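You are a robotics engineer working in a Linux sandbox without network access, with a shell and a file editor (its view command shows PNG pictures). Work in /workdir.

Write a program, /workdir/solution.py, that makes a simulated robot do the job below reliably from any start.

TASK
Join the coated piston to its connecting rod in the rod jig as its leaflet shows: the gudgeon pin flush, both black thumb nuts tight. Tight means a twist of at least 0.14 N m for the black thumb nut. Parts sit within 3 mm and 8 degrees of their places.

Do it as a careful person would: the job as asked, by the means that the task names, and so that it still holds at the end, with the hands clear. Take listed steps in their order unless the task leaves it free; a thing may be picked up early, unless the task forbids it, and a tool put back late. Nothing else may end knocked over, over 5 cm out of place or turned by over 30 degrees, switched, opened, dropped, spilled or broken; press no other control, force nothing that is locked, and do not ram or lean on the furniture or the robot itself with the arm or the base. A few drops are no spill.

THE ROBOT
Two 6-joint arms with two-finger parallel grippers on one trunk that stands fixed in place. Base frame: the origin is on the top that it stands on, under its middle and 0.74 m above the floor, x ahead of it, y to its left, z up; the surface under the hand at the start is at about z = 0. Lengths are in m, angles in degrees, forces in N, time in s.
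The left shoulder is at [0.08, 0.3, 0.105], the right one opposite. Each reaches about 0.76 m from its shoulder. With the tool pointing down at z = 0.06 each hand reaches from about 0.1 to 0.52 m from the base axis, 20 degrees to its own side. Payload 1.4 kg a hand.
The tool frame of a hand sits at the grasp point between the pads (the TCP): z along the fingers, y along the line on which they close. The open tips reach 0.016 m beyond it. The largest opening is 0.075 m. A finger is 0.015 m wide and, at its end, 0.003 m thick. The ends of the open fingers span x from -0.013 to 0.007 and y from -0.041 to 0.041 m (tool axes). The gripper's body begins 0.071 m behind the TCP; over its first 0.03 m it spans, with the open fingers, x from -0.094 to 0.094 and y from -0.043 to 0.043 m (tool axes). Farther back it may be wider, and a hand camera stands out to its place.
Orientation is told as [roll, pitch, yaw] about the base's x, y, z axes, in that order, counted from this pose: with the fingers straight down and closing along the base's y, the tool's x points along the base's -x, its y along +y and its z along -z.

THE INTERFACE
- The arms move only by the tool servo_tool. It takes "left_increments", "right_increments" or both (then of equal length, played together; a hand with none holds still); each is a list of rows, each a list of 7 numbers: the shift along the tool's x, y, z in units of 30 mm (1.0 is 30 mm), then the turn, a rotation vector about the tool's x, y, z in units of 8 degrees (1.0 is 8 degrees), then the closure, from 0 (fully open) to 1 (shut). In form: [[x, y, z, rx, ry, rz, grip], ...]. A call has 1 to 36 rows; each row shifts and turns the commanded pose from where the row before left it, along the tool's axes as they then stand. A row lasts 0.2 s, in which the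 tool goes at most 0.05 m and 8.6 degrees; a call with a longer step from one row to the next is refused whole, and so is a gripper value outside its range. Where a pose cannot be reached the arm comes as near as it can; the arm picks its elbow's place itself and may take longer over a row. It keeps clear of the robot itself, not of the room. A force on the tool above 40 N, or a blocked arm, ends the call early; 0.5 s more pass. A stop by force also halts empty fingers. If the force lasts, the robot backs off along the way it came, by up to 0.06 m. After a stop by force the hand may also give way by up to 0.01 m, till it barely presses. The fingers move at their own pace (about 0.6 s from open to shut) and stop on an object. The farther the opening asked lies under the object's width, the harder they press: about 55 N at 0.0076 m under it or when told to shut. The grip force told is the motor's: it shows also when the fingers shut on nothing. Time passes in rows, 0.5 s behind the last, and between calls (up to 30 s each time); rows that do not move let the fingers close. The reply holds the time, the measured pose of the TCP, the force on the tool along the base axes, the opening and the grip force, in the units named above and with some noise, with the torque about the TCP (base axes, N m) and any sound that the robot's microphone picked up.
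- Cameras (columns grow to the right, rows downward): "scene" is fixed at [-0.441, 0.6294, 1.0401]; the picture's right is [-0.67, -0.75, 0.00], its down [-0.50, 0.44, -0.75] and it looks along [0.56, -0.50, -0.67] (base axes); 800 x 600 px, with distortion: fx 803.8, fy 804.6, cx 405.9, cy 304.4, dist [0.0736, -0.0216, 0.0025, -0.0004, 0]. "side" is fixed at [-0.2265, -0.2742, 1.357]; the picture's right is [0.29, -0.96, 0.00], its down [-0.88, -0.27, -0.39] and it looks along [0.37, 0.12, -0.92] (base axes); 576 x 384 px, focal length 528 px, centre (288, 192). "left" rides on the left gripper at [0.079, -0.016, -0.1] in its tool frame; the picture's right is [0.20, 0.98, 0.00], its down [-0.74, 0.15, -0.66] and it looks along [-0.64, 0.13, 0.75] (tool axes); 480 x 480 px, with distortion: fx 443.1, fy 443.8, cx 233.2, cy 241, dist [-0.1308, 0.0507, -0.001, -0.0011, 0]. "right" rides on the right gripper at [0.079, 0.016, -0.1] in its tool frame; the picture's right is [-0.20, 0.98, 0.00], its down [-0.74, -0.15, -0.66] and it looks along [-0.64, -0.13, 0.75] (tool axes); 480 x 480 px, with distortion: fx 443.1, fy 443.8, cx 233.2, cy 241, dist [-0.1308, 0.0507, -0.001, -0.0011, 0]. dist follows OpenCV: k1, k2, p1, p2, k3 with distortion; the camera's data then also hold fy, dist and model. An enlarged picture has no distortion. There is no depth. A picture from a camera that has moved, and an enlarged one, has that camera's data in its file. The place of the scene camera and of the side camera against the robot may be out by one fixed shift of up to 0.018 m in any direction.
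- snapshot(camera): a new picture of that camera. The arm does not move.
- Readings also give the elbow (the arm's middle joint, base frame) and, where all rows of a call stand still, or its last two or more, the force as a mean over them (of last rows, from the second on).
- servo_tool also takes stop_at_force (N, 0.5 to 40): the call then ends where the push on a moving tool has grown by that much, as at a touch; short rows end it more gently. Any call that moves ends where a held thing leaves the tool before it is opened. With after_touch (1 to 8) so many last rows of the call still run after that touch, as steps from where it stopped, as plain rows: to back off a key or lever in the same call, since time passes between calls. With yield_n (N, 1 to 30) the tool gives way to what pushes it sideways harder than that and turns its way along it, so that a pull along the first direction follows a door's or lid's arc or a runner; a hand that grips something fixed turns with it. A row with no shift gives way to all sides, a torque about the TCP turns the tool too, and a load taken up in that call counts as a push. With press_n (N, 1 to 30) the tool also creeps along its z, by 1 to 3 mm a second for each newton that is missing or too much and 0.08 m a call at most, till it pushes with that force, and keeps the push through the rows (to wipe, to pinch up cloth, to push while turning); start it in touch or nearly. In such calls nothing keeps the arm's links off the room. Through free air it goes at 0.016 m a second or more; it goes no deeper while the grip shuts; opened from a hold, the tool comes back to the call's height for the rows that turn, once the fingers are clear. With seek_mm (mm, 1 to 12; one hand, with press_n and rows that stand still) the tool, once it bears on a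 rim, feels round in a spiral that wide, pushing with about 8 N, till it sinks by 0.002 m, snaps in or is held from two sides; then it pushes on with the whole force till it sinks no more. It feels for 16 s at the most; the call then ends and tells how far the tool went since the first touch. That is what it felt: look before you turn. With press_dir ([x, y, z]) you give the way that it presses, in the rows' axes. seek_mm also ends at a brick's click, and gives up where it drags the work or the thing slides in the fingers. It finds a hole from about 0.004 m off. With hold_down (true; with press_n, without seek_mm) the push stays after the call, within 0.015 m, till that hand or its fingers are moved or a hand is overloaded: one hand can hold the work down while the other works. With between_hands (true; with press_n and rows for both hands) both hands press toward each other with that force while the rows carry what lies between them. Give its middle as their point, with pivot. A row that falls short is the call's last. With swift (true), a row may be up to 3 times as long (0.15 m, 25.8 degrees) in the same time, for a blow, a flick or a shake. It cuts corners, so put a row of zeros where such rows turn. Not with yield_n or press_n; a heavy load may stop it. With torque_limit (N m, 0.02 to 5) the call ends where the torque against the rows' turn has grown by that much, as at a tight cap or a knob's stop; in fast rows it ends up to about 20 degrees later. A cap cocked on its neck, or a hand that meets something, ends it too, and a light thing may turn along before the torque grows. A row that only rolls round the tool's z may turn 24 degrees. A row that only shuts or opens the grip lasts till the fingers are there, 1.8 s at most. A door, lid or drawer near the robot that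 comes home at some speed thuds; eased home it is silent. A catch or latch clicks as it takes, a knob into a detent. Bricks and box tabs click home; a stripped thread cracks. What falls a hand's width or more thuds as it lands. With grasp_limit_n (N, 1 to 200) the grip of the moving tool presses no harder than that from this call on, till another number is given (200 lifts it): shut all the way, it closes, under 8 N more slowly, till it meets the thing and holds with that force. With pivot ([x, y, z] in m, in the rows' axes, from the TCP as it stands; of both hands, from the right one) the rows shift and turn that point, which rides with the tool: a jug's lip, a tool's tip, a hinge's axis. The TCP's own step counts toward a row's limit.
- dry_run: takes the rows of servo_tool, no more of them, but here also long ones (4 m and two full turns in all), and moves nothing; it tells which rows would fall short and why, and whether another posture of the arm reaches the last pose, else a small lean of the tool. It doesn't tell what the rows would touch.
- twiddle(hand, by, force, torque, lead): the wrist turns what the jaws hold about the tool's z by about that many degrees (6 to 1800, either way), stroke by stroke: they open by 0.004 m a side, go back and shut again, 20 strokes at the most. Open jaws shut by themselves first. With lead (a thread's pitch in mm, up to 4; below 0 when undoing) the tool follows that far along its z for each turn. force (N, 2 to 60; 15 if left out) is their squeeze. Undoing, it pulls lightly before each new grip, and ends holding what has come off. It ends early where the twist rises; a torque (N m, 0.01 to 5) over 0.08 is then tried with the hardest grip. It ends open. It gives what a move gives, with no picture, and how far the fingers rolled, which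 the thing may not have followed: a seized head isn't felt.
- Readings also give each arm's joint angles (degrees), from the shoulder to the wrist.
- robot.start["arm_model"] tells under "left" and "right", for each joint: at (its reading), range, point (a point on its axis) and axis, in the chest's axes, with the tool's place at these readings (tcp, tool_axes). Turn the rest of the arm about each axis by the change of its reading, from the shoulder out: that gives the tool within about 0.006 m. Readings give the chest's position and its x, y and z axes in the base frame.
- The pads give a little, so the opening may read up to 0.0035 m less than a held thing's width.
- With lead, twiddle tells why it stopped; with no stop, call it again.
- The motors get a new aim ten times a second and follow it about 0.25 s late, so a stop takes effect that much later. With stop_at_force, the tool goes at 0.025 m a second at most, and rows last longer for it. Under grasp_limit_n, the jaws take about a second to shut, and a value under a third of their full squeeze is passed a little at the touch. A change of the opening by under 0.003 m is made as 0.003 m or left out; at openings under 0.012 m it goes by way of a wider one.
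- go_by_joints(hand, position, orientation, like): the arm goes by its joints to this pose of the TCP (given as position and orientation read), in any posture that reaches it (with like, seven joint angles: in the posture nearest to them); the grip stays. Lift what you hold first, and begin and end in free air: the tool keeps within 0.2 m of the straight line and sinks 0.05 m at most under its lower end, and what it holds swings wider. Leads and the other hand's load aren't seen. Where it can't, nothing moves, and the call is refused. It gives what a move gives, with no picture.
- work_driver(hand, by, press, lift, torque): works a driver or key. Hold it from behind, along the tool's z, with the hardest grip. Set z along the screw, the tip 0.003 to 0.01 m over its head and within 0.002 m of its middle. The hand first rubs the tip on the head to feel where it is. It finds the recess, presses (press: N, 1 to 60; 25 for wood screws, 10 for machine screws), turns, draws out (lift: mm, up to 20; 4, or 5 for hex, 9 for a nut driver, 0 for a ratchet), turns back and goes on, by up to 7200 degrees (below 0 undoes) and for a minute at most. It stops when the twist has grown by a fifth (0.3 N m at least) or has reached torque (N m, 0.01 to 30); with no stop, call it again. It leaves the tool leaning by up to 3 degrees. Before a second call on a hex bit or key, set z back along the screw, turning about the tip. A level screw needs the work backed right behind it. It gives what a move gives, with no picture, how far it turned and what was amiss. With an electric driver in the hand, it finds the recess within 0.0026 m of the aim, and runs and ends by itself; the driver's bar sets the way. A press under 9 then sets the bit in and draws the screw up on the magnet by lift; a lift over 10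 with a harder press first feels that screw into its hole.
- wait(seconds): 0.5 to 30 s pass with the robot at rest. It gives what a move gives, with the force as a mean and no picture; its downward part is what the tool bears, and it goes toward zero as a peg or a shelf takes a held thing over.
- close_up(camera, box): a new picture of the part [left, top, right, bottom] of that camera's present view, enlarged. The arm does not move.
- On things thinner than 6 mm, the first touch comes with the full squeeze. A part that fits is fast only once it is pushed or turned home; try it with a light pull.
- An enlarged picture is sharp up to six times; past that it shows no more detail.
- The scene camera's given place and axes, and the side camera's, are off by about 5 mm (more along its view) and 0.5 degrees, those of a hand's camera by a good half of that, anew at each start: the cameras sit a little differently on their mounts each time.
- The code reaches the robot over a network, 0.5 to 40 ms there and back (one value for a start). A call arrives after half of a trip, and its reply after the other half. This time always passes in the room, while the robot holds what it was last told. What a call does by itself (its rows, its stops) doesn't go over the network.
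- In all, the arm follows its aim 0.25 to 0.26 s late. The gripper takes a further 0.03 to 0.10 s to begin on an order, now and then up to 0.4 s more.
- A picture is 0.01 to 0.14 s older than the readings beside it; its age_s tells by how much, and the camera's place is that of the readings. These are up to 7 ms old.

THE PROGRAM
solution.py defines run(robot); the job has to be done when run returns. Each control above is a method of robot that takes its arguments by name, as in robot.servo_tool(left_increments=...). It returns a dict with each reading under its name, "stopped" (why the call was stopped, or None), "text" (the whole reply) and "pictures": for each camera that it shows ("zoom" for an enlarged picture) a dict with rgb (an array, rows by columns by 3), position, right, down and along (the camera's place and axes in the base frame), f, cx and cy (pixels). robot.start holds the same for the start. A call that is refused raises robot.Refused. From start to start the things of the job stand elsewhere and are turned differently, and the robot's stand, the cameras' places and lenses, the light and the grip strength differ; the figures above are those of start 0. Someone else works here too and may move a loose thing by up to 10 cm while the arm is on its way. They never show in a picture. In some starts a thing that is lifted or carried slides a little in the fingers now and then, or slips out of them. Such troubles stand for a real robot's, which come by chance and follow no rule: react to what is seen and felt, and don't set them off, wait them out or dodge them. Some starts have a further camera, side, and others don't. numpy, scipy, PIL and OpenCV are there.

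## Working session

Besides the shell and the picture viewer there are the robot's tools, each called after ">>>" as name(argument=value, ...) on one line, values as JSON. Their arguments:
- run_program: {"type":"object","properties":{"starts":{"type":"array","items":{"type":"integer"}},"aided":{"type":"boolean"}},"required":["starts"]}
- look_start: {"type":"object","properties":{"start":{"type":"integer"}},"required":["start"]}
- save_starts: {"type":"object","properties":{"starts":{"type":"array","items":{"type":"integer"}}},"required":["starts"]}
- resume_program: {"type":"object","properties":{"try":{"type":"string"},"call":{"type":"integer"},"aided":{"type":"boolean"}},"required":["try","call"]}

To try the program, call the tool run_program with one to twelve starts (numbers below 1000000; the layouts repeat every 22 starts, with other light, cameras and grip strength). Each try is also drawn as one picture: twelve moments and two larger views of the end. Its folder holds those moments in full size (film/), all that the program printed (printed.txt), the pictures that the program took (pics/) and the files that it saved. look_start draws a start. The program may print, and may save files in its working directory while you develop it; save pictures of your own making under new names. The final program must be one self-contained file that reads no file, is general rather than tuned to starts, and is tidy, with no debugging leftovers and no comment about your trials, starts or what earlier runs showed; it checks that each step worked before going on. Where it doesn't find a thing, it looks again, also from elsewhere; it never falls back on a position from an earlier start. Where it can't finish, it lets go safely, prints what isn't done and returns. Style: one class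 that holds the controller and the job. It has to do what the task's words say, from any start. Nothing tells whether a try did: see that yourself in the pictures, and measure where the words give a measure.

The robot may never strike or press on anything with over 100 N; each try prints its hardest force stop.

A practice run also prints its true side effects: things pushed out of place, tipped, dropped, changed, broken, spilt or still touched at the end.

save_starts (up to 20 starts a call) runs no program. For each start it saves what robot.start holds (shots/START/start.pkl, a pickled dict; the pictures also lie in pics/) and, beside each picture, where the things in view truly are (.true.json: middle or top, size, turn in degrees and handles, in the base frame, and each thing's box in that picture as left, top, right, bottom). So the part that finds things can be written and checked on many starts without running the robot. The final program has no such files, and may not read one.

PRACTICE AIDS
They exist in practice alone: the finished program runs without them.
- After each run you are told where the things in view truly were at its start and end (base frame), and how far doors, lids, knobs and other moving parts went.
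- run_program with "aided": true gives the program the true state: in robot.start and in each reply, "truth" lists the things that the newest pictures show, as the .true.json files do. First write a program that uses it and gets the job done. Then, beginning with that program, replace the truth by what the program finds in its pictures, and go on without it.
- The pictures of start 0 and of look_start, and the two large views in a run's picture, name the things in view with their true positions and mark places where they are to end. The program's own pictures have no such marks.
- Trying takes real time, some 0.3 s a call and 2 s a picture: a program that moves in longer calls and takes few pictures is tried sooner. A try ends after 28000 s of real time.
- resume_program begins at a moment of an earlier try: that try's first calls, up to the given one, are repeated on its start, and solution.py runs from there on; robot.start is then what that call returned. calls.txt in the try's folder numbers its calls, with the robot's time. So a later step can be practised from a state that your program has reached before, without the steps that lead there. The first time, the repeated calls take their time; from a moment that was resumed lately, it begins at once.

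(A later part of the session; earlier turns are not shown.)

```bash
cd /workdir && cat src/c_vision.py src/c_find.py
```

```text
# ---------------------------------------------------------------- pictures

EDGE_CONTRAST = 0.025
PIXEL_NOISE = 2.0
LEAST_SCORE = 0.45


def make_view(picture):
    """A picture as a pinhole view: its colours, their log for edges, its lens and its camera's pose."""
    rgb = np.ascontiguousarray(picture['rgb'])
    focal = np.array([picture['f'], picture.get('fy', picture['f'])], float)
    centre = np.array([picture['cx'], picture['cy']], float) - 0.5
    if picture.get('dist') is not None:
        lens = np.array([[focal[0], 0, centre[0]], [0, focal[1], centre[1]], [0, 0, 1]])
        maps = cv2.initUndistortRectifyMap(lens, np.array(picture['dist'], float), None, lens, rgb.shape[1::-1],
                                           cv2.CV_32FC1)
        rgb = cv2.remap(rgb, *maps, cv2.INTER_CUBIC, borderMode=cv2.BORDER_REPLICATE)
    axes = Rotation.from_matrix(np.array([picture['right'], picture['down'], picture['along']], float).T)
    tones = cv2.GaussianBlur(np.log(rgb.astype(np.float32) + 25), (0, 0), 0.8)
    return Record(rgb=rgb, tones=tones, focal=focal, centre=centre, size=np.array(rgb.shape[1::-1]),
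                  pose=frame(picture['position'], axes.as_matrix()), screens=[], responses={})


def pixels(view, camera_points):
    return camera_points[..., :2] / np.maximum(camera_points[..., 2:], 1e-3) * view.focal + view.centre


def project(view, points):
    return pixels(view, carry(inverse(view.pose), points))


def ray_at_height(view, pixel, height):
    ray = view.pose[:3, :3] @ np.r_[(np.asarray(pixel) - view.centre) / view.focal, 1]
    return view.pose[:3, 3] + ray * (height - view.pose[2, 3]) / ray[2]


def front_triangles(view, bodies):
    """The triangles of (mesh, pose) bodies that face the camera, in its axes."""
    found = [np.zeros((0, 3, 3))]
    for shape, pose in bodies:
        local = inverse(view.pose) @ pose
        corners = carry(local, shape.points)[shape.faces]
        facing = np.sum(shape.normals @ local[:3, :3].T * corners[:, 0], axis=1) < 0
        found.append(corners[facing & (corners[:, :, 2].max(1) > 0.01)])
    return np.concatenate(found)


def hidden(view, camera_points, triangles, margin=0.5 * MM):
    """Tells for each point whether a triangle lies on its line of sight, more than a margin before it."""
    if not len(camera_points):
        return np.zeros(0, bool)
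    spots, corners = pixels(view, camera_points), pixels(view, triangles)
    triangles = triangles[(corners.max(1) >= spots.min(0)).all(1) & (corners.min(1) <= spots.max(0)).all(1)]
    triangles = triangles[np.abs(np.linalg.det(triangles)) > 1e-14]
    shrunk = camera_points - margin * unit(camera_points)
    a, b, c = (np.linalg.inv(triangles).transpose(2, 0, 1).astype(np.float32) @ shrunk.T.astype(np.float32))
    return ((a >= 0) & (b >= 0) & (c >= 0) & (a + b + c > 1)).any(0)


def edge_samples(view, shape, pose, spacing, triangles):
    """Points on the visible creases and outlines of a mesh (its own axes), with the edges' directions."""
    local = inverse(view.pose) @ pose
    points = carry(local, shape.points)
    facing = np.sum(shape.normals @ local[:3, :3].T * points[shape.faces[:, 0]], axis=1) < 0
    one, other = facing[shape.sides].T
    edges = shape.edges[((one != other) | (shape.crease & one)) & (points[shape.edges, 2].min(1) > 0.02)]
    ends = pixels(view, points[edges])
    reach = np.cumsum(np.r_[0, np.linalg.norm(ends[:, 1] - ends[:, 0], axis=1)])
    marks = np.arange(spacing / 2, reach[-1], spacing)
    index = np.searchsorted(reach, marks) - 1
    share = ((marks - reach[index]) / (reach[index + 1] - reach[index]))[:, None]
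    edges = edges[index]
    samples = shape.points[edges[:, 0]] * (1 - share) + shape.points[edges[:, 1]] * share
    seen = carry(local, samples)
    spots = pixels(view, seen)
    keep = ((spots > 3) & (spots < view.size - 4)).all(1)
    keep[keep] = ~hidden(view, seen[keep], triangles)
    edges = edges[keep]
    return Record(points=samples[keep], along=unit(shape.points[edges[:, 1]] - shape.points[edges[:, 0]]),
                  edges=edges, share=share[keep])


def visible_edges(view, bodies, screens, spacing):
    """Edge points and directions of some bodies in the room's axes; screens only hide them."""
    triangles = front_triangles(view, list(bodies) + list(screens) + view.screens)
    points, along = [], []
    for shape, pose in bodies:
        samples = edge_samples(view, shape, pose, spacing, triangles)
        points.append(carry(pose, samples.points))
        along.append(samples.along @ pose[:3, :3].T)
    return np.concatenate(points), np.concatenate(along)


def edge_pixels(view, points, along):
    spots = project(view, points)
    tangents = unit(project(view, points + 1e-4 * along) - spots)
    return spots, tangents[:, ::-1] * [1, -1]


def edge_strength(across, along):
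    """From 0 to 1: how clearly the tones change across a line and not along it."""
    power = np.maximum(across - 2 * along, 0)
    return power / (power + EDGE_CONTRAST ** 2)


def nearby_edges(view, spots, normals, reach):
    """Scans across each model edge; gives the offsets of the picture's edges there and their strengths."""
    steps = np.arange(-reach - 2, reach + 3, dtype=float)
    tangents = normals[:, ::-1] * [-1, 1]
    lines = []
    for side in (-1.5, 0, 1.5):
        where = (spots + side * tangents)[:, None] + steps[:, None] * normals[:, None]
        lines.append(cv2.remap(view.tones, where.astype(np.float32), None, cv2.INTER_LINEAR,
                               borderMode=cv2.BORDER_REPLICATE))
    mean = sum(lines) / 3
    across = np.sum((mean[:, 2:] - mean[:, :-2]) ** 2, axis=2) / 4
    along = np.sum((lines[2] - lines[0])[:, 1:-1] ** 2, axis=2) / 9
    slope = np.sqrt(across)
    before, here, after = slope[:, :-2], slope[:, 1:-1], slope[:, 2:]
    peak = (here >= before) & (here > after)
    offsets = steps[2:-2] + 0.5 * (after - before) / np.maximum(2 * here - before - after, 1e-6) * peak
    return offsets, edge_strength(across, along)[:, 1:-1] * peak * (here / (here + 3 * EDGE_CONTRAST) + 1) / 2


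def match_edges(offsets, strengths, moved, width):
    """Picks for each model edge the best edge of the picture near where it now lies."""
    closeness = strengths / (1 + ((offsets - moved[:, None]) / width) ** 2) ** 2
    best = np.argmax(closeness, axis=1)
    rows = np.arange(len(best))
    return offsets[rows, best] - moved, closeness[rows, best]


def edge_jacobian(view, pivot, points, normals):
    """How far edge points move across their edges, in pixels, for a twist in the pivot's axes."""
    seen = carry(inverse(view.pose), points)
    scaled = normals * view.focal / seen[:, 2:]
    pull = np.c_[scaled, -np.sum(scaled * seen[:, :2], axis=1) / seen[:, 2]] @ view.pose[:3, :3].T @ pivot[:3, :3]
    return np.c_[pull, np.cross(carry(inverse(pivot), points), pull)]


def fit(views, bodies, screens, pivot, spread, reaches=(12, 6, 3), start=np.eye(4), spacing=5):
    """Moves bodies as one till their edges lie on the pictures' edges.

    The spread tells how far they may be from where they are given, as a twist in the pivot's axes.
    The result holds the move, the share of the edges that were found and the twist's covariance."""
    twist = pose_twist(inverse(pivot) @ start @ pivot)
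    prior = np.diag(1 / np.square(spread)) if np.ndim(spread) == 1 else np.linalg.inv(spread)
    information, found = prior, np.zeros(0)
    for reach in reaches:
        move = pivot @ twist_pose(twist) @ inverse(pivot)
        scans = []
        for view in views:
            points, along = visible_edges(view, [(shape, move @ pose) for shape, pose in bodies], screens, spacing)
            if len(points):
                spots, normals = edge_pixels(view, points, along)
                scans.append((*nearby_edges(view, spots, normals, reach),
                              edge_jacobian(view, move @ pivot, points, normals)))
        if not scans:
            break
        offsets, strengths, jacobian = (np.concatenate(each) for each in zip(*scans))
        step = np.zeros(6)
        for width in np.geomspace(reach * 0.7, max(reach * 0.3, 1.2), 5):
            gaps, weights = match_edges(offsets, strengths, jacobian @ step, width)
            weighted = jacobian.T * weights / max(PIXEL_NOISE, width) ** 2
            information = weighted @ jacobian + prior
            step += np.linalg.solve(information, weighted @ gaps - prior @ (twist + step))
        found = match_edges(offsets, strengths, jacobian @ step, 2.5)[1]
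        twist = pose_twist(twist_pose(twist) @ twist_pose(step))
    return Record(move=pivot @ twist_pose(twist) @ inverse(pivot), twist=twist, count=len(found),
                  score=found.sum() / (len(found) + 5), covariance=np.linalg.inv(information))


def responses(view, shrink):
    """Edge strengths in eight directions, on a picture shrunk by a factor."""
    if shrink not in view.responses:
        tones = cv2.resize(view.tones, None, fx=1 / shrink, fy=1 / shrink, interpolation=cv2.INTER_AREA)
        dx, dy = (cv2.Sobel(tones, -1, *order, scale=1 / 8) for order in ((1, 0), (0, 1)))
        xx, xy, yy = (np.sum(each, axis=2) / shrink for each in (dx * dx, dx * dy, dy * dy))
        maps = []
        for angle in np.arange(8) * np.pi / 8:
            across = xx * np.cos(angle) ** 2 + xy * np.sin(2 * angle) + yy * np.sin(angle) ** 2
            strength = edge_strength(across, xx + yy - across).astype(np.float32)
            maps.append(cv2.GaussianBlur(strength, (0, 0), 0.7))
        view.responses[shrink] = maps
    return view.responses[shrink]


def best_shift(view, bodies, screens, reach, shrink=2):
    """Slides the bodies' edges over the picture; gives the best shift in pixels and its score."""
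    points, along = visible_edges(view, bodies, screens, 3 * shrink)
    if len(points) < 8:
        return np.zeros(2), 0.0
    spots, normals = edge_pixels(view, points, along)
    reach = int(reach / shrink) + 1
    maps = [np.pad(each, reach + 1) for each in responses(view, shrink)]
    directions = np.round(np.arctan2(normals[:, 1], normals[:, 0]) * 8 / np.pi).astype(int) % 8
    total = np.zeros((2 * reach + 1, 2 * reach + 1), np.float32)
    for (u, v), direction in zip(np.round((spots + 0.5) / shrink + 0.5).astype(int), directions):
        total += maps[direction][v:v + 2 * reach + 1, u:u + 2 * reach + 1]
    v, u = np.unravel_index(np.argmax(total), total.shape)
    return (np.array([u, v]) - reach) * shrink, total[v, u] / (len(points) + 5)


def sideways(view, point, shift):
    """The move square to the line of sight that shifts a point by so many pixels."""
    depth = carry(inverse(view.pose), point)[2]
    return frame(view.pose[:3, :2] @ (shift / view.focal * depth))


# ---------------------------------------------------------------- colours

def ramp(values, low, high):
    return np.clip((values - low) / (high - low), 0, 1)


def hues(view):
    """Red and blue against green, and brightness, all as logs."""
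    tones = np.log(cv2.GaussianBlur(view.rgb.astype(np.float32), (0, 0), 1.0) + 8)
    return np.stack([tones[..., 0] - tones[..., 1], tones[..., 2] - tones[..., 1], tones.mean(2)], axis=2)


def wood_hue(view):
    """The hue of the table: the commonest warm one in a picture."""
    found = hues(view)[::3, ::3].reshape(-1, 3)
    warmth = found[:, 0] - found[:, 1]
    found = found[(warmth > 0.28) & (warmth < 0.9)]
    return np.median(found, axis=0) if len(found) > 500 else np.array([0.2, -0.3, 4.6])


def colour_maps(view, wood):
    """For each named colour, how much each pixel looks like it, from 0 to 1."""
    red, blue, light = np.moveaxis(hues(view) - wood, 2, 0).astype(np.float32)
    green = ramp(-red, 0.33, 0.45) * ramp(-blue, -0.6, -0.45)
    coolness = (0.9 * blue - 1.2 * red) * ramp(-blue, -0.75, -0.6) * (1 - green)
    grey = ramp(coolness, 0.14, 0.28)
    return dict(green=green, grey=grey, white=grey * ramp(light, -0.15, 0.3),
                black=ramp(-light, 0.15, 0.5) * ramp(coolness, 0.05, 0.16),
                red=ramp(red, 0.35, 0.6) * ramp(blue, -0.05, 0.1), copper=ramp(red, 0.1, 0.25) * ramp(-blue, 0, 0.12))


def silhouette(view, bodies, grow=0):
    mask = np.zeros(view.size[::-1], np.uint8)
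    triangles = front_triangles(view, bodies)
    for corners in np.clip(pixels(view, triangles[triangles[:, :, 2].min(1) > 0.003]), -2e4, 2e4):
        cv2.fillConvexPoly(mask, np.round(corners * 16).astype(np.int32), 1, shift=4)
    return widened(mask, grow)


def widened(mask, grow):
    if grow < 1:
        return mask > 0
    return cv2.distanceTransform((mask == 0).astype(np.uint8), cv2.DIST_L2, 3) <= grow


def pixels_per_metre(view, point):
    return view.focal[0] / max(carry(inverse(view.pose), point)[2], 0.02)


def blob_spots(view, likeness, size, height, count):
    """The spots on the table where a colour is densest over about a given size."""
    density = cv2.GaussianBlur(likeness, (0, 0), size * pixels_per_metre(view, ray_at_height(view, view.size / 2, 0)) / 3)
    spots = []
    for _ in range(count):
        _, best, _, pixel = cv2.minMaxLoc(density)
        if best < 0.1:
            break
        spots.append(ray_at_height(view, pixel, height))
        cv2.circle(density, pixel, int(size * pixels_per_metre(view, spots[-1])), 0, -1)
    return spots


# ---------------------------------------------------------------- finding things

def search(view, shape, poses, screens, spread, reach, keep=3):
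    """Slides a shape over a picture in each of some poses and fits the likeliest; gives fits, best first."""
    slid = []
    for pose in poses:
        middle = carry(pose, shape.middle)
        scale = pixels_per_metre(view, middle)
        shrink = int(np.clip(shape.radius * scale / 30 + 0.7, 1, 4))
        shift, score = best_shift(view, [(shape, pose)], screens, min(reach * scale, 160), shrink)
        slid.append((score, sideways(view, middle, shift) @ pose, shrink))
    fits = []
    for _, pose, shrink in sorted(slid, key=lambda each: -each[0])[:keep]:
        reaches = (5 * shrink, 4 * shrink, 2 + shrink, 3)
        result = fit([view], [(shape, pose)], screens, frame(carry(pose, shape.middle)), spread, reaches, spacing=2 + shrink)
        result.pose = result.move @ pose
        fits.append(result)
    return sorted(fits, key=lambda each: -each.score)


def fit_floor(eye, point, radius):
    """The covariance that even the best fit of a thing is left with, as its mesh is not exact."""
    axes = block_diag(*[axes_along(point - eye)] * 2)
    depth = np.linalg.norm(point - eye) * 0.15 * MM / radius
    return axes @ np.diag(np.square([0.08 * MM, 0.08 * MM, depth, *np.array([0.2, 0.2, 0.1]) * MM / radius])) @ axes.T


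def imagined_view(eye, point, size):
    """The view that a camera would have of what lies round a point."""
    return Record(pose=frame(eye, axes_along(point - eye)), focal=np.full(2, 480 * np.linalg.norm(point - eye) / size),
                  centre=np.full(2, 240), size=np.full(2, 480), screens=[])


def blur(view, bodies, screens, point):
    """The covariance that a fit of some bodies to a view would be left with."""
    points, along = visible_edges(view, bodies, screens, 12)
    effects = edge_jacobian(view, frame(point), points, edge_pixels(view, points, along)[1])
    radius = max(shape.radius for shape, _ in bodies)
    return np.linalg.inv(effects.T @ effects / 4 + np.diag(1 / LEANING ** 2)) + fit_floor(view.pose[:3, 3], point, radius)


def locate(view, shape, pose, screens, prior, rng):
    """Fits a shape whose pose has a covariance, starting from as many guesses as that calls for."""
    pivot = frame(carry(pose, shape.middle))
    scale, spread = pixels_per_metre(view, pivot[:3, 3]), np.sqrt(np.diag(prior))
    shift, turn = spread[:3].max(), np.linalg.norm(spread[3:]) * shape.radius
    starts = [np.eye(4)]
    if max(shift, turn) * scale > 3:
        twists = [np.zeros(6), *rng.multivariate_normal(np.zeros(6), prior, int(min(turn * scale, 40)))]
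        poses = [pivot @ twist_pose(twist) @ inverse(pivot) @ pose for twist in twists]
        starts += [each.pose @ inverse(pose) for each in search(view, shape, poses, screens, 2 * spread, 3 * shift, 4)[:2]]
    fits = [fit([view], [(shape, pose)], screens, pivot, prior, (7, 4, 3), start, 4) for start in starts]
    return max(fits, key=lambda each: each.score - 0.002 * each.twist @ np.linalg.solve(prior, each.twist))


def colour_match(view, likeness, shape, pose, known):
    """Of a shape in a view: the share that shows, how much it has a colour, and how much its surroundings have."""
    inside = silhouette(view, [(shape, pose)])
    around = widened(inside, 5 * MM * pixels_per_metre(view, carry(pose, shape.middle))) & ~widened(inside, 1.5)
    spots = project(view, carry(pose, shape.points))
    framed = ((spots > 0) & (spots < view.size)).all(1).mean()
    shown = inside & ~known
    return (framed * shown.sum() / (inside.sum() + 1), likeness[shown].sum() / (shown.sum() + 1),
            likeness[around & ~known].sum() / (around.sum() + 1))


def lying_poses(kind, rests, spot):
    """The poses, unlike each other, that a part can have at a spot of the table."""
    poses = []
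    for rest in rests:
        spins = np.isclose((rest @ KINDS[kind].alike @ inverse(rest))[:, 2, 2], 1).sum()
        poses += [on_table(SHAPES[kind], turned(EZ, yaw) @ rest, spot) for yaw in range(0, 360 // spins, 15)]
    return poses


def lowered(view, shape, pose, floor=0.0):
    """Slides a part along the line of sight till it touches a floor."""
    ray = carry(pose, shape.middle) - view.pose[:3, 3]
    return frame(ray / ray[2] * (floor - carry(pose, shape.points)[:, 2].min())) @ pose


def part_fit(view, kind, poses, reach, keep):
    """The best fit of a kind of part to a prepared view, with how much of it shows and how its colour agrees."""
    shape, likeness = SHAPES[kind], view.colours[KINDS[kind].colour]
    fits = search(view, shape, poses, [], KINDS[kind].slack, reach, keep)
    for result in fits:
        result.shown, result.colour, around = colour_match(view, likeness, shape, result.pose, view.known)
        result.kind, result.merit = kind, result.score * np.sqrt(result.shown) * (result.colour - around + 0.3)
    return max(fits, key=lambda each: each.merit)


def standing_out(view, scale):
    """How much each pixel differs in brightness from those about 15 mm round it."""
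    light = cv2.resize(view.rgb.mean(2).astype(np.uint8), None, fx=500 / scale, fy=500 / scale, interpolation=cv2.INTER_AREA)
    usual = cv2.resize(cv2.medianBlur(light, 17), view.rgb.shape[1::-1])
    differs = ramp(np.abs(hues(view)[..., 2] - np.log(usual + 8.0)), 0.06, 0.16).astype(np.float32)
    return cv2.morphologyEx(differs, cv2.MORPH_CLOSE, np.ones((int(scale * 4 * MM) | 1,) * 2))
```

```bash
cd /workdir && cat devtail.py dev2.py build.sh mk.sh off.py sub.py; cat t25.py t28.py
```

```text
import pickle,time,os,sys,traceback,io,glob,json
np.set_printoptions(precision=2,suppress=True,linewidth=180)
ALLMESH=[MAST,PALM,FINGERS[-1],FINGERS[1],*LINKS,*CAMERA_BODY.values(),JIG,*SHAPES.values(),POSTS,BASE_PLATE,LEAFLET,TRAY,FURNITURE,LEAFLET_ZONE,WORK_AREA]
MESHID={id(m):i for i,m in enumerate(ALLMESH)}
class PK(pickle.Pickler):
    def persistent_id(s,o): return MESHID.get(id(o))
class UK(pickle.Unpickler):
    def persistent_load(s,i): return ALLMESH[i]
class Proxy:
    def __init__(s,r,n=0): s.r=r; s.n=n; s.start=r.start; s.Refused=r.Refused; s.log=[]
    def __getattr__(s,k):
        f=getattr(s.r,k)
        def g(*a,**kw):
            s.n+=1; return f(*a,**kw)
        return g
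LOG=None
def log(*a):
    global LOG
    if LOG is None: LOG=open('log.txt','w',buffering=1)
    print(*a,file=LOG)
def fmt(t): return '['+' '.join('%5.2f'%x for x in t[:3]*1e3)+' |'+' '.join('%5.2f'%x for x in t[3:]/DEG)+']'
class Dev(PistonJob):
    npic=0; step=None; pulses=[]; keep=True
    def picture(s,camera,around=None,size=None):
        s.flush(); v=super().picture(camera,around,size); Dev.npic+=1; v.n=Dev.npic; s.last=v; v.drawn=[]; return v
    def flush(s):
        v=getattr(s,'last',None)
        if v is None or not Dev.keep: return
        d=dict(png=cv2.imencode('.jpg',v.rgb,[1,97])[1],**{k:getattr(v,k) for k in('focal','centre','size','pose','camera','screens','drawn','n')},things=s.things() if s.jig.pose is not None else [])
        os.makedirs('v',exist_ok=True); PK(open('v/%03d.pkl'%v.n,'wb')).dump(d); s.last=None
    def sight(s,view,thing):
        before=inverse(view.pose)@thing.pose; LAST.clear(); r=super().sight(view,thing)
        if r is not None:
            f=LAST[-1]; view.drawn.append((thing.kind,r,f.score,thing.shape,inverse(view.pose)@thing.pose if r else inverse(view.pose)@f.move@thing.pose))
            s.marks=getattr(s,'marks','')+' %s%s %.2f/%d %.1f'%('' if r else '!',thing.kind,f.score,f.count,np.linalg.norm(f.twist*FINE_WEIGHTS)*1e3)
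        return r
    def look_at(s,camera,part,others=()):
        s.marks=''; r=super().look_at(camera,part,others); t=''
        if s.step is not None and np.linalg.norm(part.pose[:3,3]-s.seat(s.step)[:3,3])<.12 and (part.pose[2,3]>.011):
            S=s.seat(s.step); t=fmt(pose_twist(inverse(S@inverse(s.step.place)@frame(s.step.place[:3,3]))@part.pose@inverse(frame(axes=s.step.place[:3,:3]))))
        log('  #%d %s'%(Dev.npic,camera[0]),t,s.marks); return r
    def settle(s,hand,goal,point,tol):
        n=s.robot.n; a=gap_at(point,s.tool(hand),goal); r=super().settle(hand,goal,point,tol)
        log('  settle',r,s.robot.n-n,'%.1f ->'%(np.linalg.norm(a*FINE_WEIGHTS)*1e3),fmt(gap_at(point,s.tool(hand),goal)),'F',s.readings[hand+'_force']); return r
    def play(s,hand,aims,**o):
        arm=s.arms[hand]; b=arm.read; c=arm.command; br=arm.breaks.copy(); r=super().play(hand,aims,**o)
        Dev.pulses.append((hand,b,c,np.array(aims[-4:]),len(aims),arm.read,br,s.readings[hand+'_joint angles'],arm.load and arm.load.kind,s.readings[hand+'_force'],s.readings[hand+'_moment'])); return r
    def set_grip(s,hand,o,**k):
        super().set_grip(hand,o,**k); log('  grip',hand,'%.1f -> %.1f'%(o*1e3,s.arms[hand].opening*1e3),s.readings[hand+'_grasp_force'])
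    def plan(s,part,step,*a):
        t=time.process_time(); p=super().plan(part,step,*a)
        if p: log('plan',step.name,p.hand,'%.1f'%p.rating,'tilts',[int(angle_between((T@g)[:3,2],-EZ)) for T,g in zip((part.pose,s.seat(step)),p.tools)],'tcp',p.tools[1][:3,3]*1e3,'z',p.tools[1][:3,2],'x',p.tools[1][:3,0],'%.1fs'%(time.process_time()-t))
        else: log('plan',step.name,None)
        return p
    def save(s,name):
        s.flush(); d={k:v for k,v in vars(s).items() if k not in('robot','readings','last')}
        PK(open('ck_%s.pkl'%name.replace(' ','_'),'wb')).dump(dict(job=d,n=s.robot.n,npic=Dev.npic)); log('CHECKPOINT',name,'call',s.robot.n,'t',s.readings['time_s'],'cpu %.0f'%time.process_time())
    @classmethod
    def load(c,robot,path):
        d=UK(open(path,'rb')).load(); s=c.__new__(c); vars(s).update(d['job']); s.robot=Proxy(robot,d['n']); Dev.npic=d['npic']; s.note(robot.start); return s
LAST=[]; _locate=locate
def locate(*a):
    r=_locate(*a); LAST.append(r); return r
def guarded(f):
    def run(robot):
        box=[]
        try: f(robot,box)
        except Exception: log(traceback.format_exc()); print(traceback.format_exc()[-600:])
        if box: box[0].flush()
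        pickle.dump(Dev.pulses,open('pulses.pkl','wb')); print('cpu %.0f'%time.process_time())
    return run
@guarded
def run(robot,box):
    j=Dev(Proxy(robot)); box.append(j); j.survey(); log('missing',[p.kind for p in j.missing()],list(j.room)); j.save('survey')
    for st in STEPS[:2]:
        j.step=st; j.do(st); j.save(st.name)
#!/bin/bash
# usage: build.sh [dev tail file]
cd /workdir
if [ -n "$1" ]; then T="devtail.py $1"; else T=src/z_run.py; fi
cat src/a_*.py src/b_arm.py src/b_models.py src/b_things.py src/c_vision.py src/c_find.py src/[d-y]_*.py $T > solution.py; python -c "import solution"
#!/bin/bash
# mk.sh RUN_START CHECKPOINT FROM TO  -> builds a resume program, prints the call number
cat > dev_r.py <<F
@guarded
def run(robot,box):
    j=Dev.load(robot,'/workdir/runs/$1/ck_$2.pkl'); box.append(j)
    for st in STEPS[$3:$4]:
        j.step=st; j.do(st); j.save(st.name)
F
./build.sh dev_r.py; grep "CHECKPOINT ${2//_/ } " runs/$1/log.txt
# offline access to a checkpoint: from off import *; j=ck(14,0,'survey')
import sys; sys.path.insert(0,'/workdir')
from solution import *
from showp import grid
import solution
solution.LOG=sys.stdout
def rundir(run,start): return glob.glob('/workdir/runs/%03d_start%d*'%(run,start))[0] if not glob.glob('/workdir/runs/%03d_start%d'%(run,start)) else '/workdir/runs/%03d_start%d'%(run,start)
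def ck(run,start,name):
    d=UK(open(rundir(run,start)+'/ck_%s.pkl'%name,'rb')).load(); s=Dev.__new__(Dev); vars(s).update(d['job']); return s
def getview(run,start,n):
    d=UK(open(rundir(run,start)+'/v/%03d.pkl'%n,'rb')).load(); v=Record(**d); v.rgb=cv2.imdecode(d['png'],1); v.tones=cv2.GaussianBlur(np.log(v.rgb.astype(np.float32)+25),(0,0),.8); v.responses={}; return v
def draw(v,plain=False,spacing=7):
    img=v.rgb.copy()
    if not plain:
        B=[(sh,v.pose@T) for k,r,s,sh,T in v.drawn]
        for (k,r,s,sh,T),b in zip(v.drawn,B):
            P,A=visible_edges(v,[b],[x for x in v.things if not(x[0] is sh and np.linalg.norm(x[1][:3,3]-b[1][:3,3])<.01 and angle_between(x[1][:3,2],b[1][:3,2])<90)],spacing)
            for u,w in project(v,P): cv2.circle(img,(int(u*16),int(w*16)),12,(0,255,0) if r else (255,0,0),-1,cv2.LINE_AA,4)
    return img
if __name__=='__main__':
    a=sys.argv; plain='-p' in a; a=[x for x in a if x!='-p']; run,cols,size=map(int,a[1:4]); ims=[];lab=[]
    for x in a[4:]:
        st,ns=x.split(':')
        for n in ns.split(','): ims.append(draw(getview(run,int(st),int(n)),plain)); lab.append('%s:%s'%(st,n))
    grid(ims,cols,size,labels=lab)
def sub(f,a,b):
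    f='/workdir/'+(f if '.' in f else 'src/'+f+'.py'); s=open(f).read(); assert s.count(a)>=1,(f,a); open(f,'w').write(s.replace(a,b))
def cut(f,a,b,new):
    f='/workdir/'+(f if '.' in f else 'src/'+f+'.py'); s=open(f).read(); i=s.index(a); j=s.index(b,i+1) if b else len(s); open(f,'w').write(s[:i]+new+s[j:])
from off import *
for st in map(int,sys.argv[2:]):
  j=ck(int(sys.argv[1]),st,'survey'); print('---',st,j.jig.pose[:3,3])
  for s in STEPS:
    loose=[p for p in j.parts if p.kind==s.kind and not any(p is e for e in j.placed.values())]
    plans=[(j.plan(p,s),p) for p in loose]; ok=[e for e in plans if e[0]]
    p=max(ok,key=lambda e:e[0].rating)[1] if ok else loose[0]
    p.pose=j.seat(s); j.placed[s.name]=p
from off import *
solution.LOG=open('/dev/null','w')
def diag(j,p,s):
    H=grasps(p.kind); al=KINDS[p.kind].alike
    for h in HANDS:
        ob=j.obstacles(h,7*MM,p,j.parked(OTHER[h])); R=[]
        for nm,stop in (('pick',j.pick_stop(p)),('place',j.place_stop(s))):
            T=stop.pose@al@H.tools[:,None]; e=np.isfinite(j.ease(h,T)); r=np.full(e.shape,-np.inf)
            e2=np.isfinite(j.ease(h,np.array([T,frame(stop.move)@T,backed(T,BACK_OFF)])).min(0))
            if e2.any(): r[e2]=j.rate(h,T[e2],stop.move,np.median(H.widths)+2*stop.gap,ob)
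            R.append(r.max(1)); tl=lambda m:sorted(set((np.degrees(np.arccos(-T[m][:,2,2]))/5).round().astype(int)*5)) if m.any() else []
            f=lambda m:'%d %s'%(m.sum(),'%d..%d'%(tl(m)[0],tl(m)[-1]) if m.any() else '')
            print(' ',s.name,h,nm,'ik',f(e),'| ways',f(e2),'| clear',f(np.isfinite(r)))
        print('   both',np.isfinite(R[0]+R[1]).sum())
if __name__=='__main__':
  j=ck(int(sys.argv[1]),int(sys.argv[2]),'survey'); print(pose_twist(inverse(j.jig.pose)@j.room['leaflet'][1]))
  for s in STEPS:
    loose=[p for p in j.parts if p.kind==s.kind and not any(p is e for e in j.placed.values())]
    p=max(loose,key=lambda p:p.pose[2,2]*s.place[2,2])
    if s.name in sys.argv[3].split(','): print(p.pose[:3,3],p.pose[:3,0],p.pose[:3,2]); diag(j,p,s)
    p.pose=j.seat(s); j.placed[s.name]=p
```

```bash
cd /workdir && ls runs/016_start0 runs/016_start0/film; cat runs/016_start0/log.txt | cut -c1-170 | head -120
```

```text
runs/016_start0:
calls.txt
ck_cup.pkl
ck_piston.pkl
film
film.png
log.txt
pics
printed.txt
pulses.pkl
solution.py
v

runs/016_start0/film:
00_112s.png
01_127s.png
02_142s.png
03_171s.png
04_191s.png
05_212s.png
06_236s.png
07_262s.png
08_291s.png
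09_328s.png
10_365s.png
11_400s.png
plan cup right 17.5 tilts [14, 15] tcp [-2.57 -0.69 21.95] z [ 0.25  0.07 -0.97] x [-0.93 -0.25 -0.26] 1.8s
  grip right 69.2 -> 69.0 0.1
  #26 r   cup 0.72/521 9.5
  settle True 3 2.3 -> [ 0.13  0.27 -0.25 | 0.19 -0.18  0.23] F [1.6, 1.5, 0.2]
  #27 r   cup 0.70/501 4.0
  settle True 11 2.2 -> [-0.18  0.37 -0.52 | 0.04 -0.06  0.25] F [1.4, 1.7, -0.1]
  #28 r   cup 0.73/492 1.5
  settle True 1 0.9 -> [ 0.02 -0.07 -0.56 | 0.02  0.11  0.11] F [-1.0, -1.6, 0.2]
  grip right 0.0 -> 57.1 14.2
  #29 r   cup 0.73/465 0.7
  #30 l [-3.43 -0.12 103.84 | 1.12  0.25  0.22]  jig 0.72/557 4.8 cup 0.59/233 4.8
  #31 r [-3.52  1.08 103.95 | 0.31  0.26  0.38]  jig 0.72/494 1.5 cup 0.74/460 3.0
  settle True 1 1.5 -> [-0.04 -0.18  1.10 | 0.15 -0.13 -0.05] F [0.0, 0.3, 0.7]
  #32 l [ 0.10 -0.02 100.88 | 0.36  0.12  0.10]  jig 0.71/544 0.5 cup 0.59/239 1.3
  #33 r [ 0.09  0.24 100.83 |-0.12  0.12  0.18]  jig 0.74/508 0.7 cup 0.74/465 2.4
  #34 l [-2.78 -4.01  2.48 |-1.09  0.94 -0.08]  jig 0.67/810 0.5 cup 0.69/228 4.6
  #35 r [-2.86 -1.67  4.00 |-0.85  1.07  0.05]  jig 0.70/489 2.6 cup 0.70/157 1.2
  settle False 12 3.3 -> [ 0.54 -1.25  0.01 |-0.04  0.04 -0.11] F [-1.0, -0.9, -1.1]
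  #36 l [ 0.50 -0.00  4.89 |-0.16  0.02 -0.04]  jig 0.68/801 0.7 cup 0.69/239 4.3
  #37 r [ 0.49  0.01  4.78 |-0.02  0.18 -0.00]  jig 0.71/537 0.3 cup 0.73/144 1.0
  settle True 7 0.6 -> [-0.07 -0.17  0.13 | 0.09 -0.05  0.03] F [-0.2, 0.0, -0.5]
  #38 l [-0.81 -0.11  3.43 |-0.32  0.04 -0.05]  jig 0.67/812 0.2 cup 0.68/243 2.7
  #39 r [-0.88  0.99  4.11 |-0.16  0.17  0.06]  jig 0.49/536 1.1 cup 0.70/133 0.8
  settle False 12 1.4 -> [ 0.41 -0.42  0.58 | 0.18 -0.27 -0.16] F [1.0, -0.6, -0.1]
  #40 l [ 0.52 -0.10  4.26 |-0.23  0.11  0.03]  jig 0.68/807 0.2 cup 0.68/234 3.5
  #41 r [ 0.51 -0.33  3.99 |-0.10  0.24 -0.07]  jig 0.71/531 0.5 cup 0.71/150 0.8
  settle False 12 0.8 -> [-0.40  0.70  0.33 | 0.05 -0.04  0.06] F [-1.8, -1.0, -0.9]
  #42 l [-0.44 -1.07  3.11 |-0.32 -0.02 -0.05]  jig 0.68/815 0.3 cup 0.68/250 2.4
  #43 r [-0.46 -1.04  3.12 |-0.31  0.14 -0.06]  !jig 0.30/730 0.6 cup 0.63/156 0.7
  settle False 12 1.8 -> [ 0.75  0.86  1.50 | 0.13 -0.19  0.11] F [1.0, -0.6, -1.6]
  #44 l [-0.55 -1.25  3.05 |-0.21  0.06 -0.23]  jig 0.69/809 0.2 cup 0.69/246 2.0
  #45 r [-0.57 -1.25  3.03 |-0.18  0.22 -0.24]  !jig 0.43/749 1.5 cup 0.65/160 0.7
  settle False 12 2.0 -> [-0.44  0.50  0.12 | 0.09  0.06 -0.27] F [0.6, 0.4, -0.3]
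  settle True 9 1.3 -> [ 0.17 -0.12  0.19 | 0.06 -0.07 -0.09] F [1.6, 1.8, -0.2]
  settle True 5 1.1 -> [ 0.23  0.15 -0.11 | 0.09 -0.05 -0.08] F [-0.7, -1.8, -2.4]
  settle True 6 1.4 -> [-0.11  0.19 -0.20 | 0.03 -0.05  0.01] F [1.8, 1.5, 0.1]
  #46 l [ 0.31 -0.59  0.83 |-0.02 -0.14 -0.03]  jig 0.68/793 0.1 cup 0.64/172 2.0
  #47 r [ 0.24  0.88  1.54 | 0.28 -0.12  0.02]  jig 0.69/535 1.5 cup 0.67/139 0.6
  #48 l [ 0.36 -0.11  0.31 |-0.03 -0.12 -0.15]  jig 0.67/780 0.1 cup 0.68/158 2.7
  #49 r [ 0.31  0.35  0.43 | 0.13 -0.04 -0.13]  jig 0.69/532 0.4 cup 0.69/125 0.7
  grip right 65.2 -> 65.3 0.1
  #50 l [ 0.45 -1.57 -0.59 |-0.15 -0.08  0.03]  jig 0.70/906 0.1 cup 0.69/357 2.6
  #51 r [ 0.25  0.20  0.47 | 0.19  0.10 -0.27]  jig 0.66/681 0.8 cup 0.66/141 2.1
CHECKPOINT cup call 190 t 261.6 cpu 7
plan piston right 21.5 tilts [15, 15] tcp [-4.01  0.   46.38] z [ 0.26  0.   -0.97] x [-0.97  0.   -0.26] 0.5s
  grip right 62.0 -> 61.3 0.0
  #52 r   piston 0.52/797 9.5
  settle True 4 3.6 -> [ 0.14 -0.32 -0.03 | 0.25 -0.30 -0.13] F [1.5, 1.6, -0.3]
  #53 r   piston 0.54/734 3.2
  settle True 11 1.0 -> [-0.16  0.16  0.41 | 0.14 -0.14 -0.02] F [0.0, -1.6, -0.1]
  #54 r   piston 0.56/682 2.5
  settle True 2 1.5 -> [ 0.13  0.03  0.20 | 0.12 -0.10 -0.05] F [0.1, -0.4, -0.5]
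  grip right 0.0 -> 51.5 26.4
  #55 r   piston 0.56/694 0.6
  #56 l [-3.93  0.09 101.59 |-0.56  1.01 -0.17]  jig 0.63/358 4.5 piston 0.48/219 4.3
  #57 r [-3.91  2.32 101.43 |-0.42  0.91 -0.05]  jig 0.75/289 2.2 cup 0.69/129 1.6 piston 0.52/685 1.8
  settle True 3 5.0 -> [ 0.84 -0.53 -0.35 | 0.22 -0.11  0.49] F [-1.4, -2.0, -2.3]
  #58 l [-0.25  0.59 98.79 |-0.42 -0.06 -0.48]  jig 0.64/312 0.5 piston 0.60/221 2.3
  #59 r [ 0.00  0.05 99.11 |-0.50 -0.16 -0.47]  jig 0.75/292 0.7 cup 0.68/129 1.3 piston 0.52/686 1.5
  #60 l [-3.69 -0.24 13.27 |-0.53  0.64 -0.20]  jig 0.69/1026 1.0 cup 0.67/131 1.9 piston 0.61/328 1.7
  #61 r [-3.81  0.18 13.25 |-0.57  0.71 -0.10]  jig 0.68/924 0.8 cup 0.67/53 0.8 piston 0.47/287 0.4
  settle True 10 3.6 -> [ 0.20  0.03 -0.04 | 0.07 -0.03 -0.04] F [1.6, 1.1, -0.4]
  #62 l [ 0.06  0.21 12.01 |-0.21  0.12  0.03]  jig 0.68/1008 0.5 cup 0.64/165 1.2 piston 0.61/351 1.8
  #63 r [ 0.09 -0.42 11.90 |-0.14  0.12 -0.06]  jig 0.65/761 0.9 cup 0.64/77 0.4 piston 0.54/291 0.7
  settle True 4 1.7 -> [-0.14  0.07  0.12 | 0.14  0.08 -0.04] F [0.6, 0.0, -1.0]
  #64 l [ 0.60 -0.02 14.88 |-0.02 -0.32 -0.07]  jig 0.68/1013 0.4 cup 0.67/167 1.7 piston 0.61/329 1.6
  #65 r [ 0.53 -0.29 14.70 |-0.07 -0.25 -0.07]  jig 0.67/771 0.8 cup 0.66/73 0.3 piston 0.47/322 0.5
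  settle False 12 1.3 -> [ 0.61  0.35  0.88 | 0.07 -0.16 -0.02] F [0.4, 1.0, -1.9]
  #66 l [-1.32 -0.63 11.94 |-0.55  0.56  0.04]  jig 0.68/1011 0.2 cup 0.67/163 2.1 piston 0.61/348 1.2
  #67 r [-1.34 -0.38 11.96 |-0.45  0.60  0.03]  jig 0.65/745 0.5 cup 0.63/76 0.1 piston 0.56/267 1.1
  settle False 12 1.9 -> [ 1.53  0.40  0.91 | 0.16 -0.20 -0.02] F [-2.3, -0.8, -3.4]
  #68 l [-1.77 -0.32 12.19 |-0.24  0.22 -0.02]  jig 0.70/1026 0.3 cup 0.69/163 2.2 piston 0.59/342 1.3
  #69 r [-1.80 -0.24 12.19 |-0.13  0.26 -0.02]  jig 0.65/754 0.2 cup 0.61/68 0.2 piston 0.57/257 0.3
  settle False 12 2.2 -> [-0.30  0.47 -0.65 |-0.07  0.03  0.06] F [-0.7, 1.0, -1.2]
  #70 l [-0.13 -0.25 15.15 | 0.18  0.04  0.02]  jig 0.68/1021 0.2 cup 0.70/175 2.1 piston 0.61/337 1.1
  #71 r [-0.23  0.39 15.19 | 0.19  0.06  0.07]  jig 0.68/743 0.9 cup 0.62/72 0.4 piston 0.48/318 0.5
  settle True 6 1.7 -> [ 0.04  0.07 -0.02 | 0.01 -0.15  0.08] F [2.0, 1.8, 0.2]
  settle False 12 1.3 -> [-0.12  0.18 -0.12 |-0.09  0.05  0.10] F [-1.1, -0.5, -1.5]
  #72 l [ 0.29 -0.13 11.80 |-0.01  0.00 -0.17]  jig 0.68/1013 0.5 cup 0.67/163 2.2 piston 0.64/343 0.9
  #73 r [ 0.44 -0.62 11.90 |-0.05 -0.06 -0.16]  jig 0.64/768 0.6 cup 0.60/79 0.1 piston 0.52/256 0.2
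  #74 l [-0.62  0.00  3.98 |-0.46  0.47 -0.01]  jig 0.68/966 0.1 cup 0.62/164 0.4 piston 0.58/260 1.7
  #75 r [-0.66 -1.26  3.57 |-0.50  0.64 -0.13]  jig 0.66/755 1.5 cup 0.60/82 0.5 piston 0.46/161 0.1
  grip right 58.0 -> 58.5 0.0
  #76 l [-0.13  0.80 -0.19 |-0.64  0.13  1.76]  jig 0.71/1007 0.1 cup 0.71/141 1.2 piston 0.57/554 4.6
  #77 r [-0.30  1.11 -0.25 |-0.44  0.21  1.58]  jig 0.70/967 0.8 cup 0.67/74 0.4 piston 0.52/394 1.8
CHECKPOINT piston call 318 t 399.7 cpu 17
```

View /workdir/start0/pics/000_scene.png

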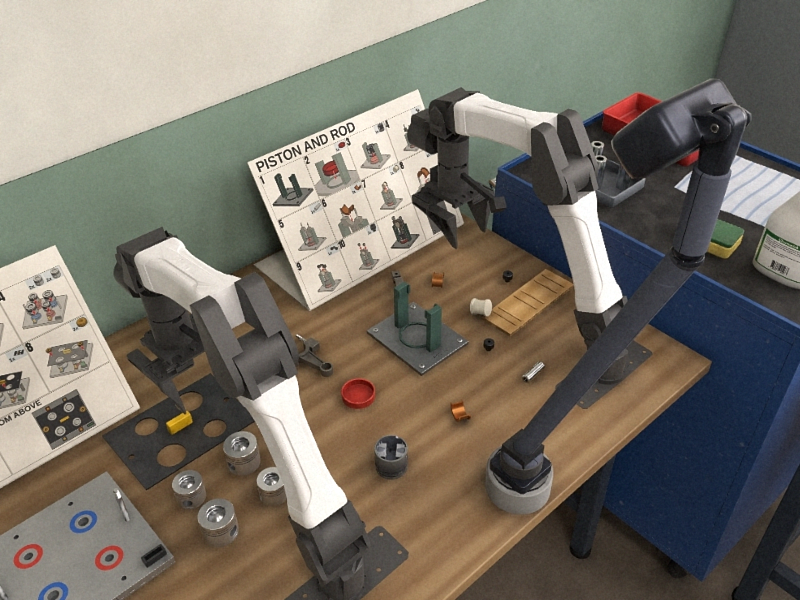

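```bash
cd /workdir && python off.py 16 4 300 0:36,37,50,51,72,73,76,77 && cat showp.py && ls runs/006_start0 runs/00*/ | head -60
```

```text
import pickle,numpy as np,cv2,sys
from PIL import Image
def grid(ims,cols,size,out='/workdir/view/m.png',labels=None):
    ims=[cv2.resize(np.ascontiguousarray(i),(size,int(size*i.shape[0]/i.shape[1])),interpolation=cv2.INTER_AREA) for i in ims]
    H=max(i.shape[0] for i in ims); ims=[np.pad(i,((0,H-i.shape[0]),(0,0),(0,0))) for i in ims]
    if labels: ims=[cv2.putText(i,str(l),(3,16),0,0.5,(0,255,255),1,cv2.LINE_AA) for i,l in zip(ims,labels)]
    while len(ims)%cols: ims.append(ims[0]*0)
    Image.fromarray(np.vstack([np.hstack(ims[j:j+cols]) for j in range(0,len(ims),cols)])).save(out)
if __name__=='__main__':
    P=pickle.load(open(f'/workdir/runs/{sys.argv[1]}/pics.pkl','rb'))
    if len(sys.argv)==2: print([(i,p['tag'][:4],'Z' if p['zoom'] else '') for i,p in enumerate(P)])
    else:
        ids=[int(a) for a in sys.argv[4:]]; grid([P[i]['pic']['rgb'] for i in ids],int(sys.argv[2]),int(sys.argv[3]),labels=ids)
runs/001_start0/:
pics

runs/003_start0/:
calls.txt
film
film.png
pics
printed.txt
solution.py

runs/004_start0/:
calls.txt
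film
film.png
log.pkl
pics
printed.txt
solution.py

runs/005_start0/:
calls.txt
film
film.png
log.pkl
pics
pics.pkl
printed.txt
solution.py

runs/006_start0:
calls.txt
film
film.png
log.pkl
pics
pics.pkl
printed.txt
solution.py

runs/006_start0/:
calls.txt
film
film.png
log.pkl
pics
pics.pkl
printed.txt
solution.py

runs/007_start7/:
calls.txt
film
film.png
log.pkl
pics
pics.pkl
printed.txt
solution.py
```

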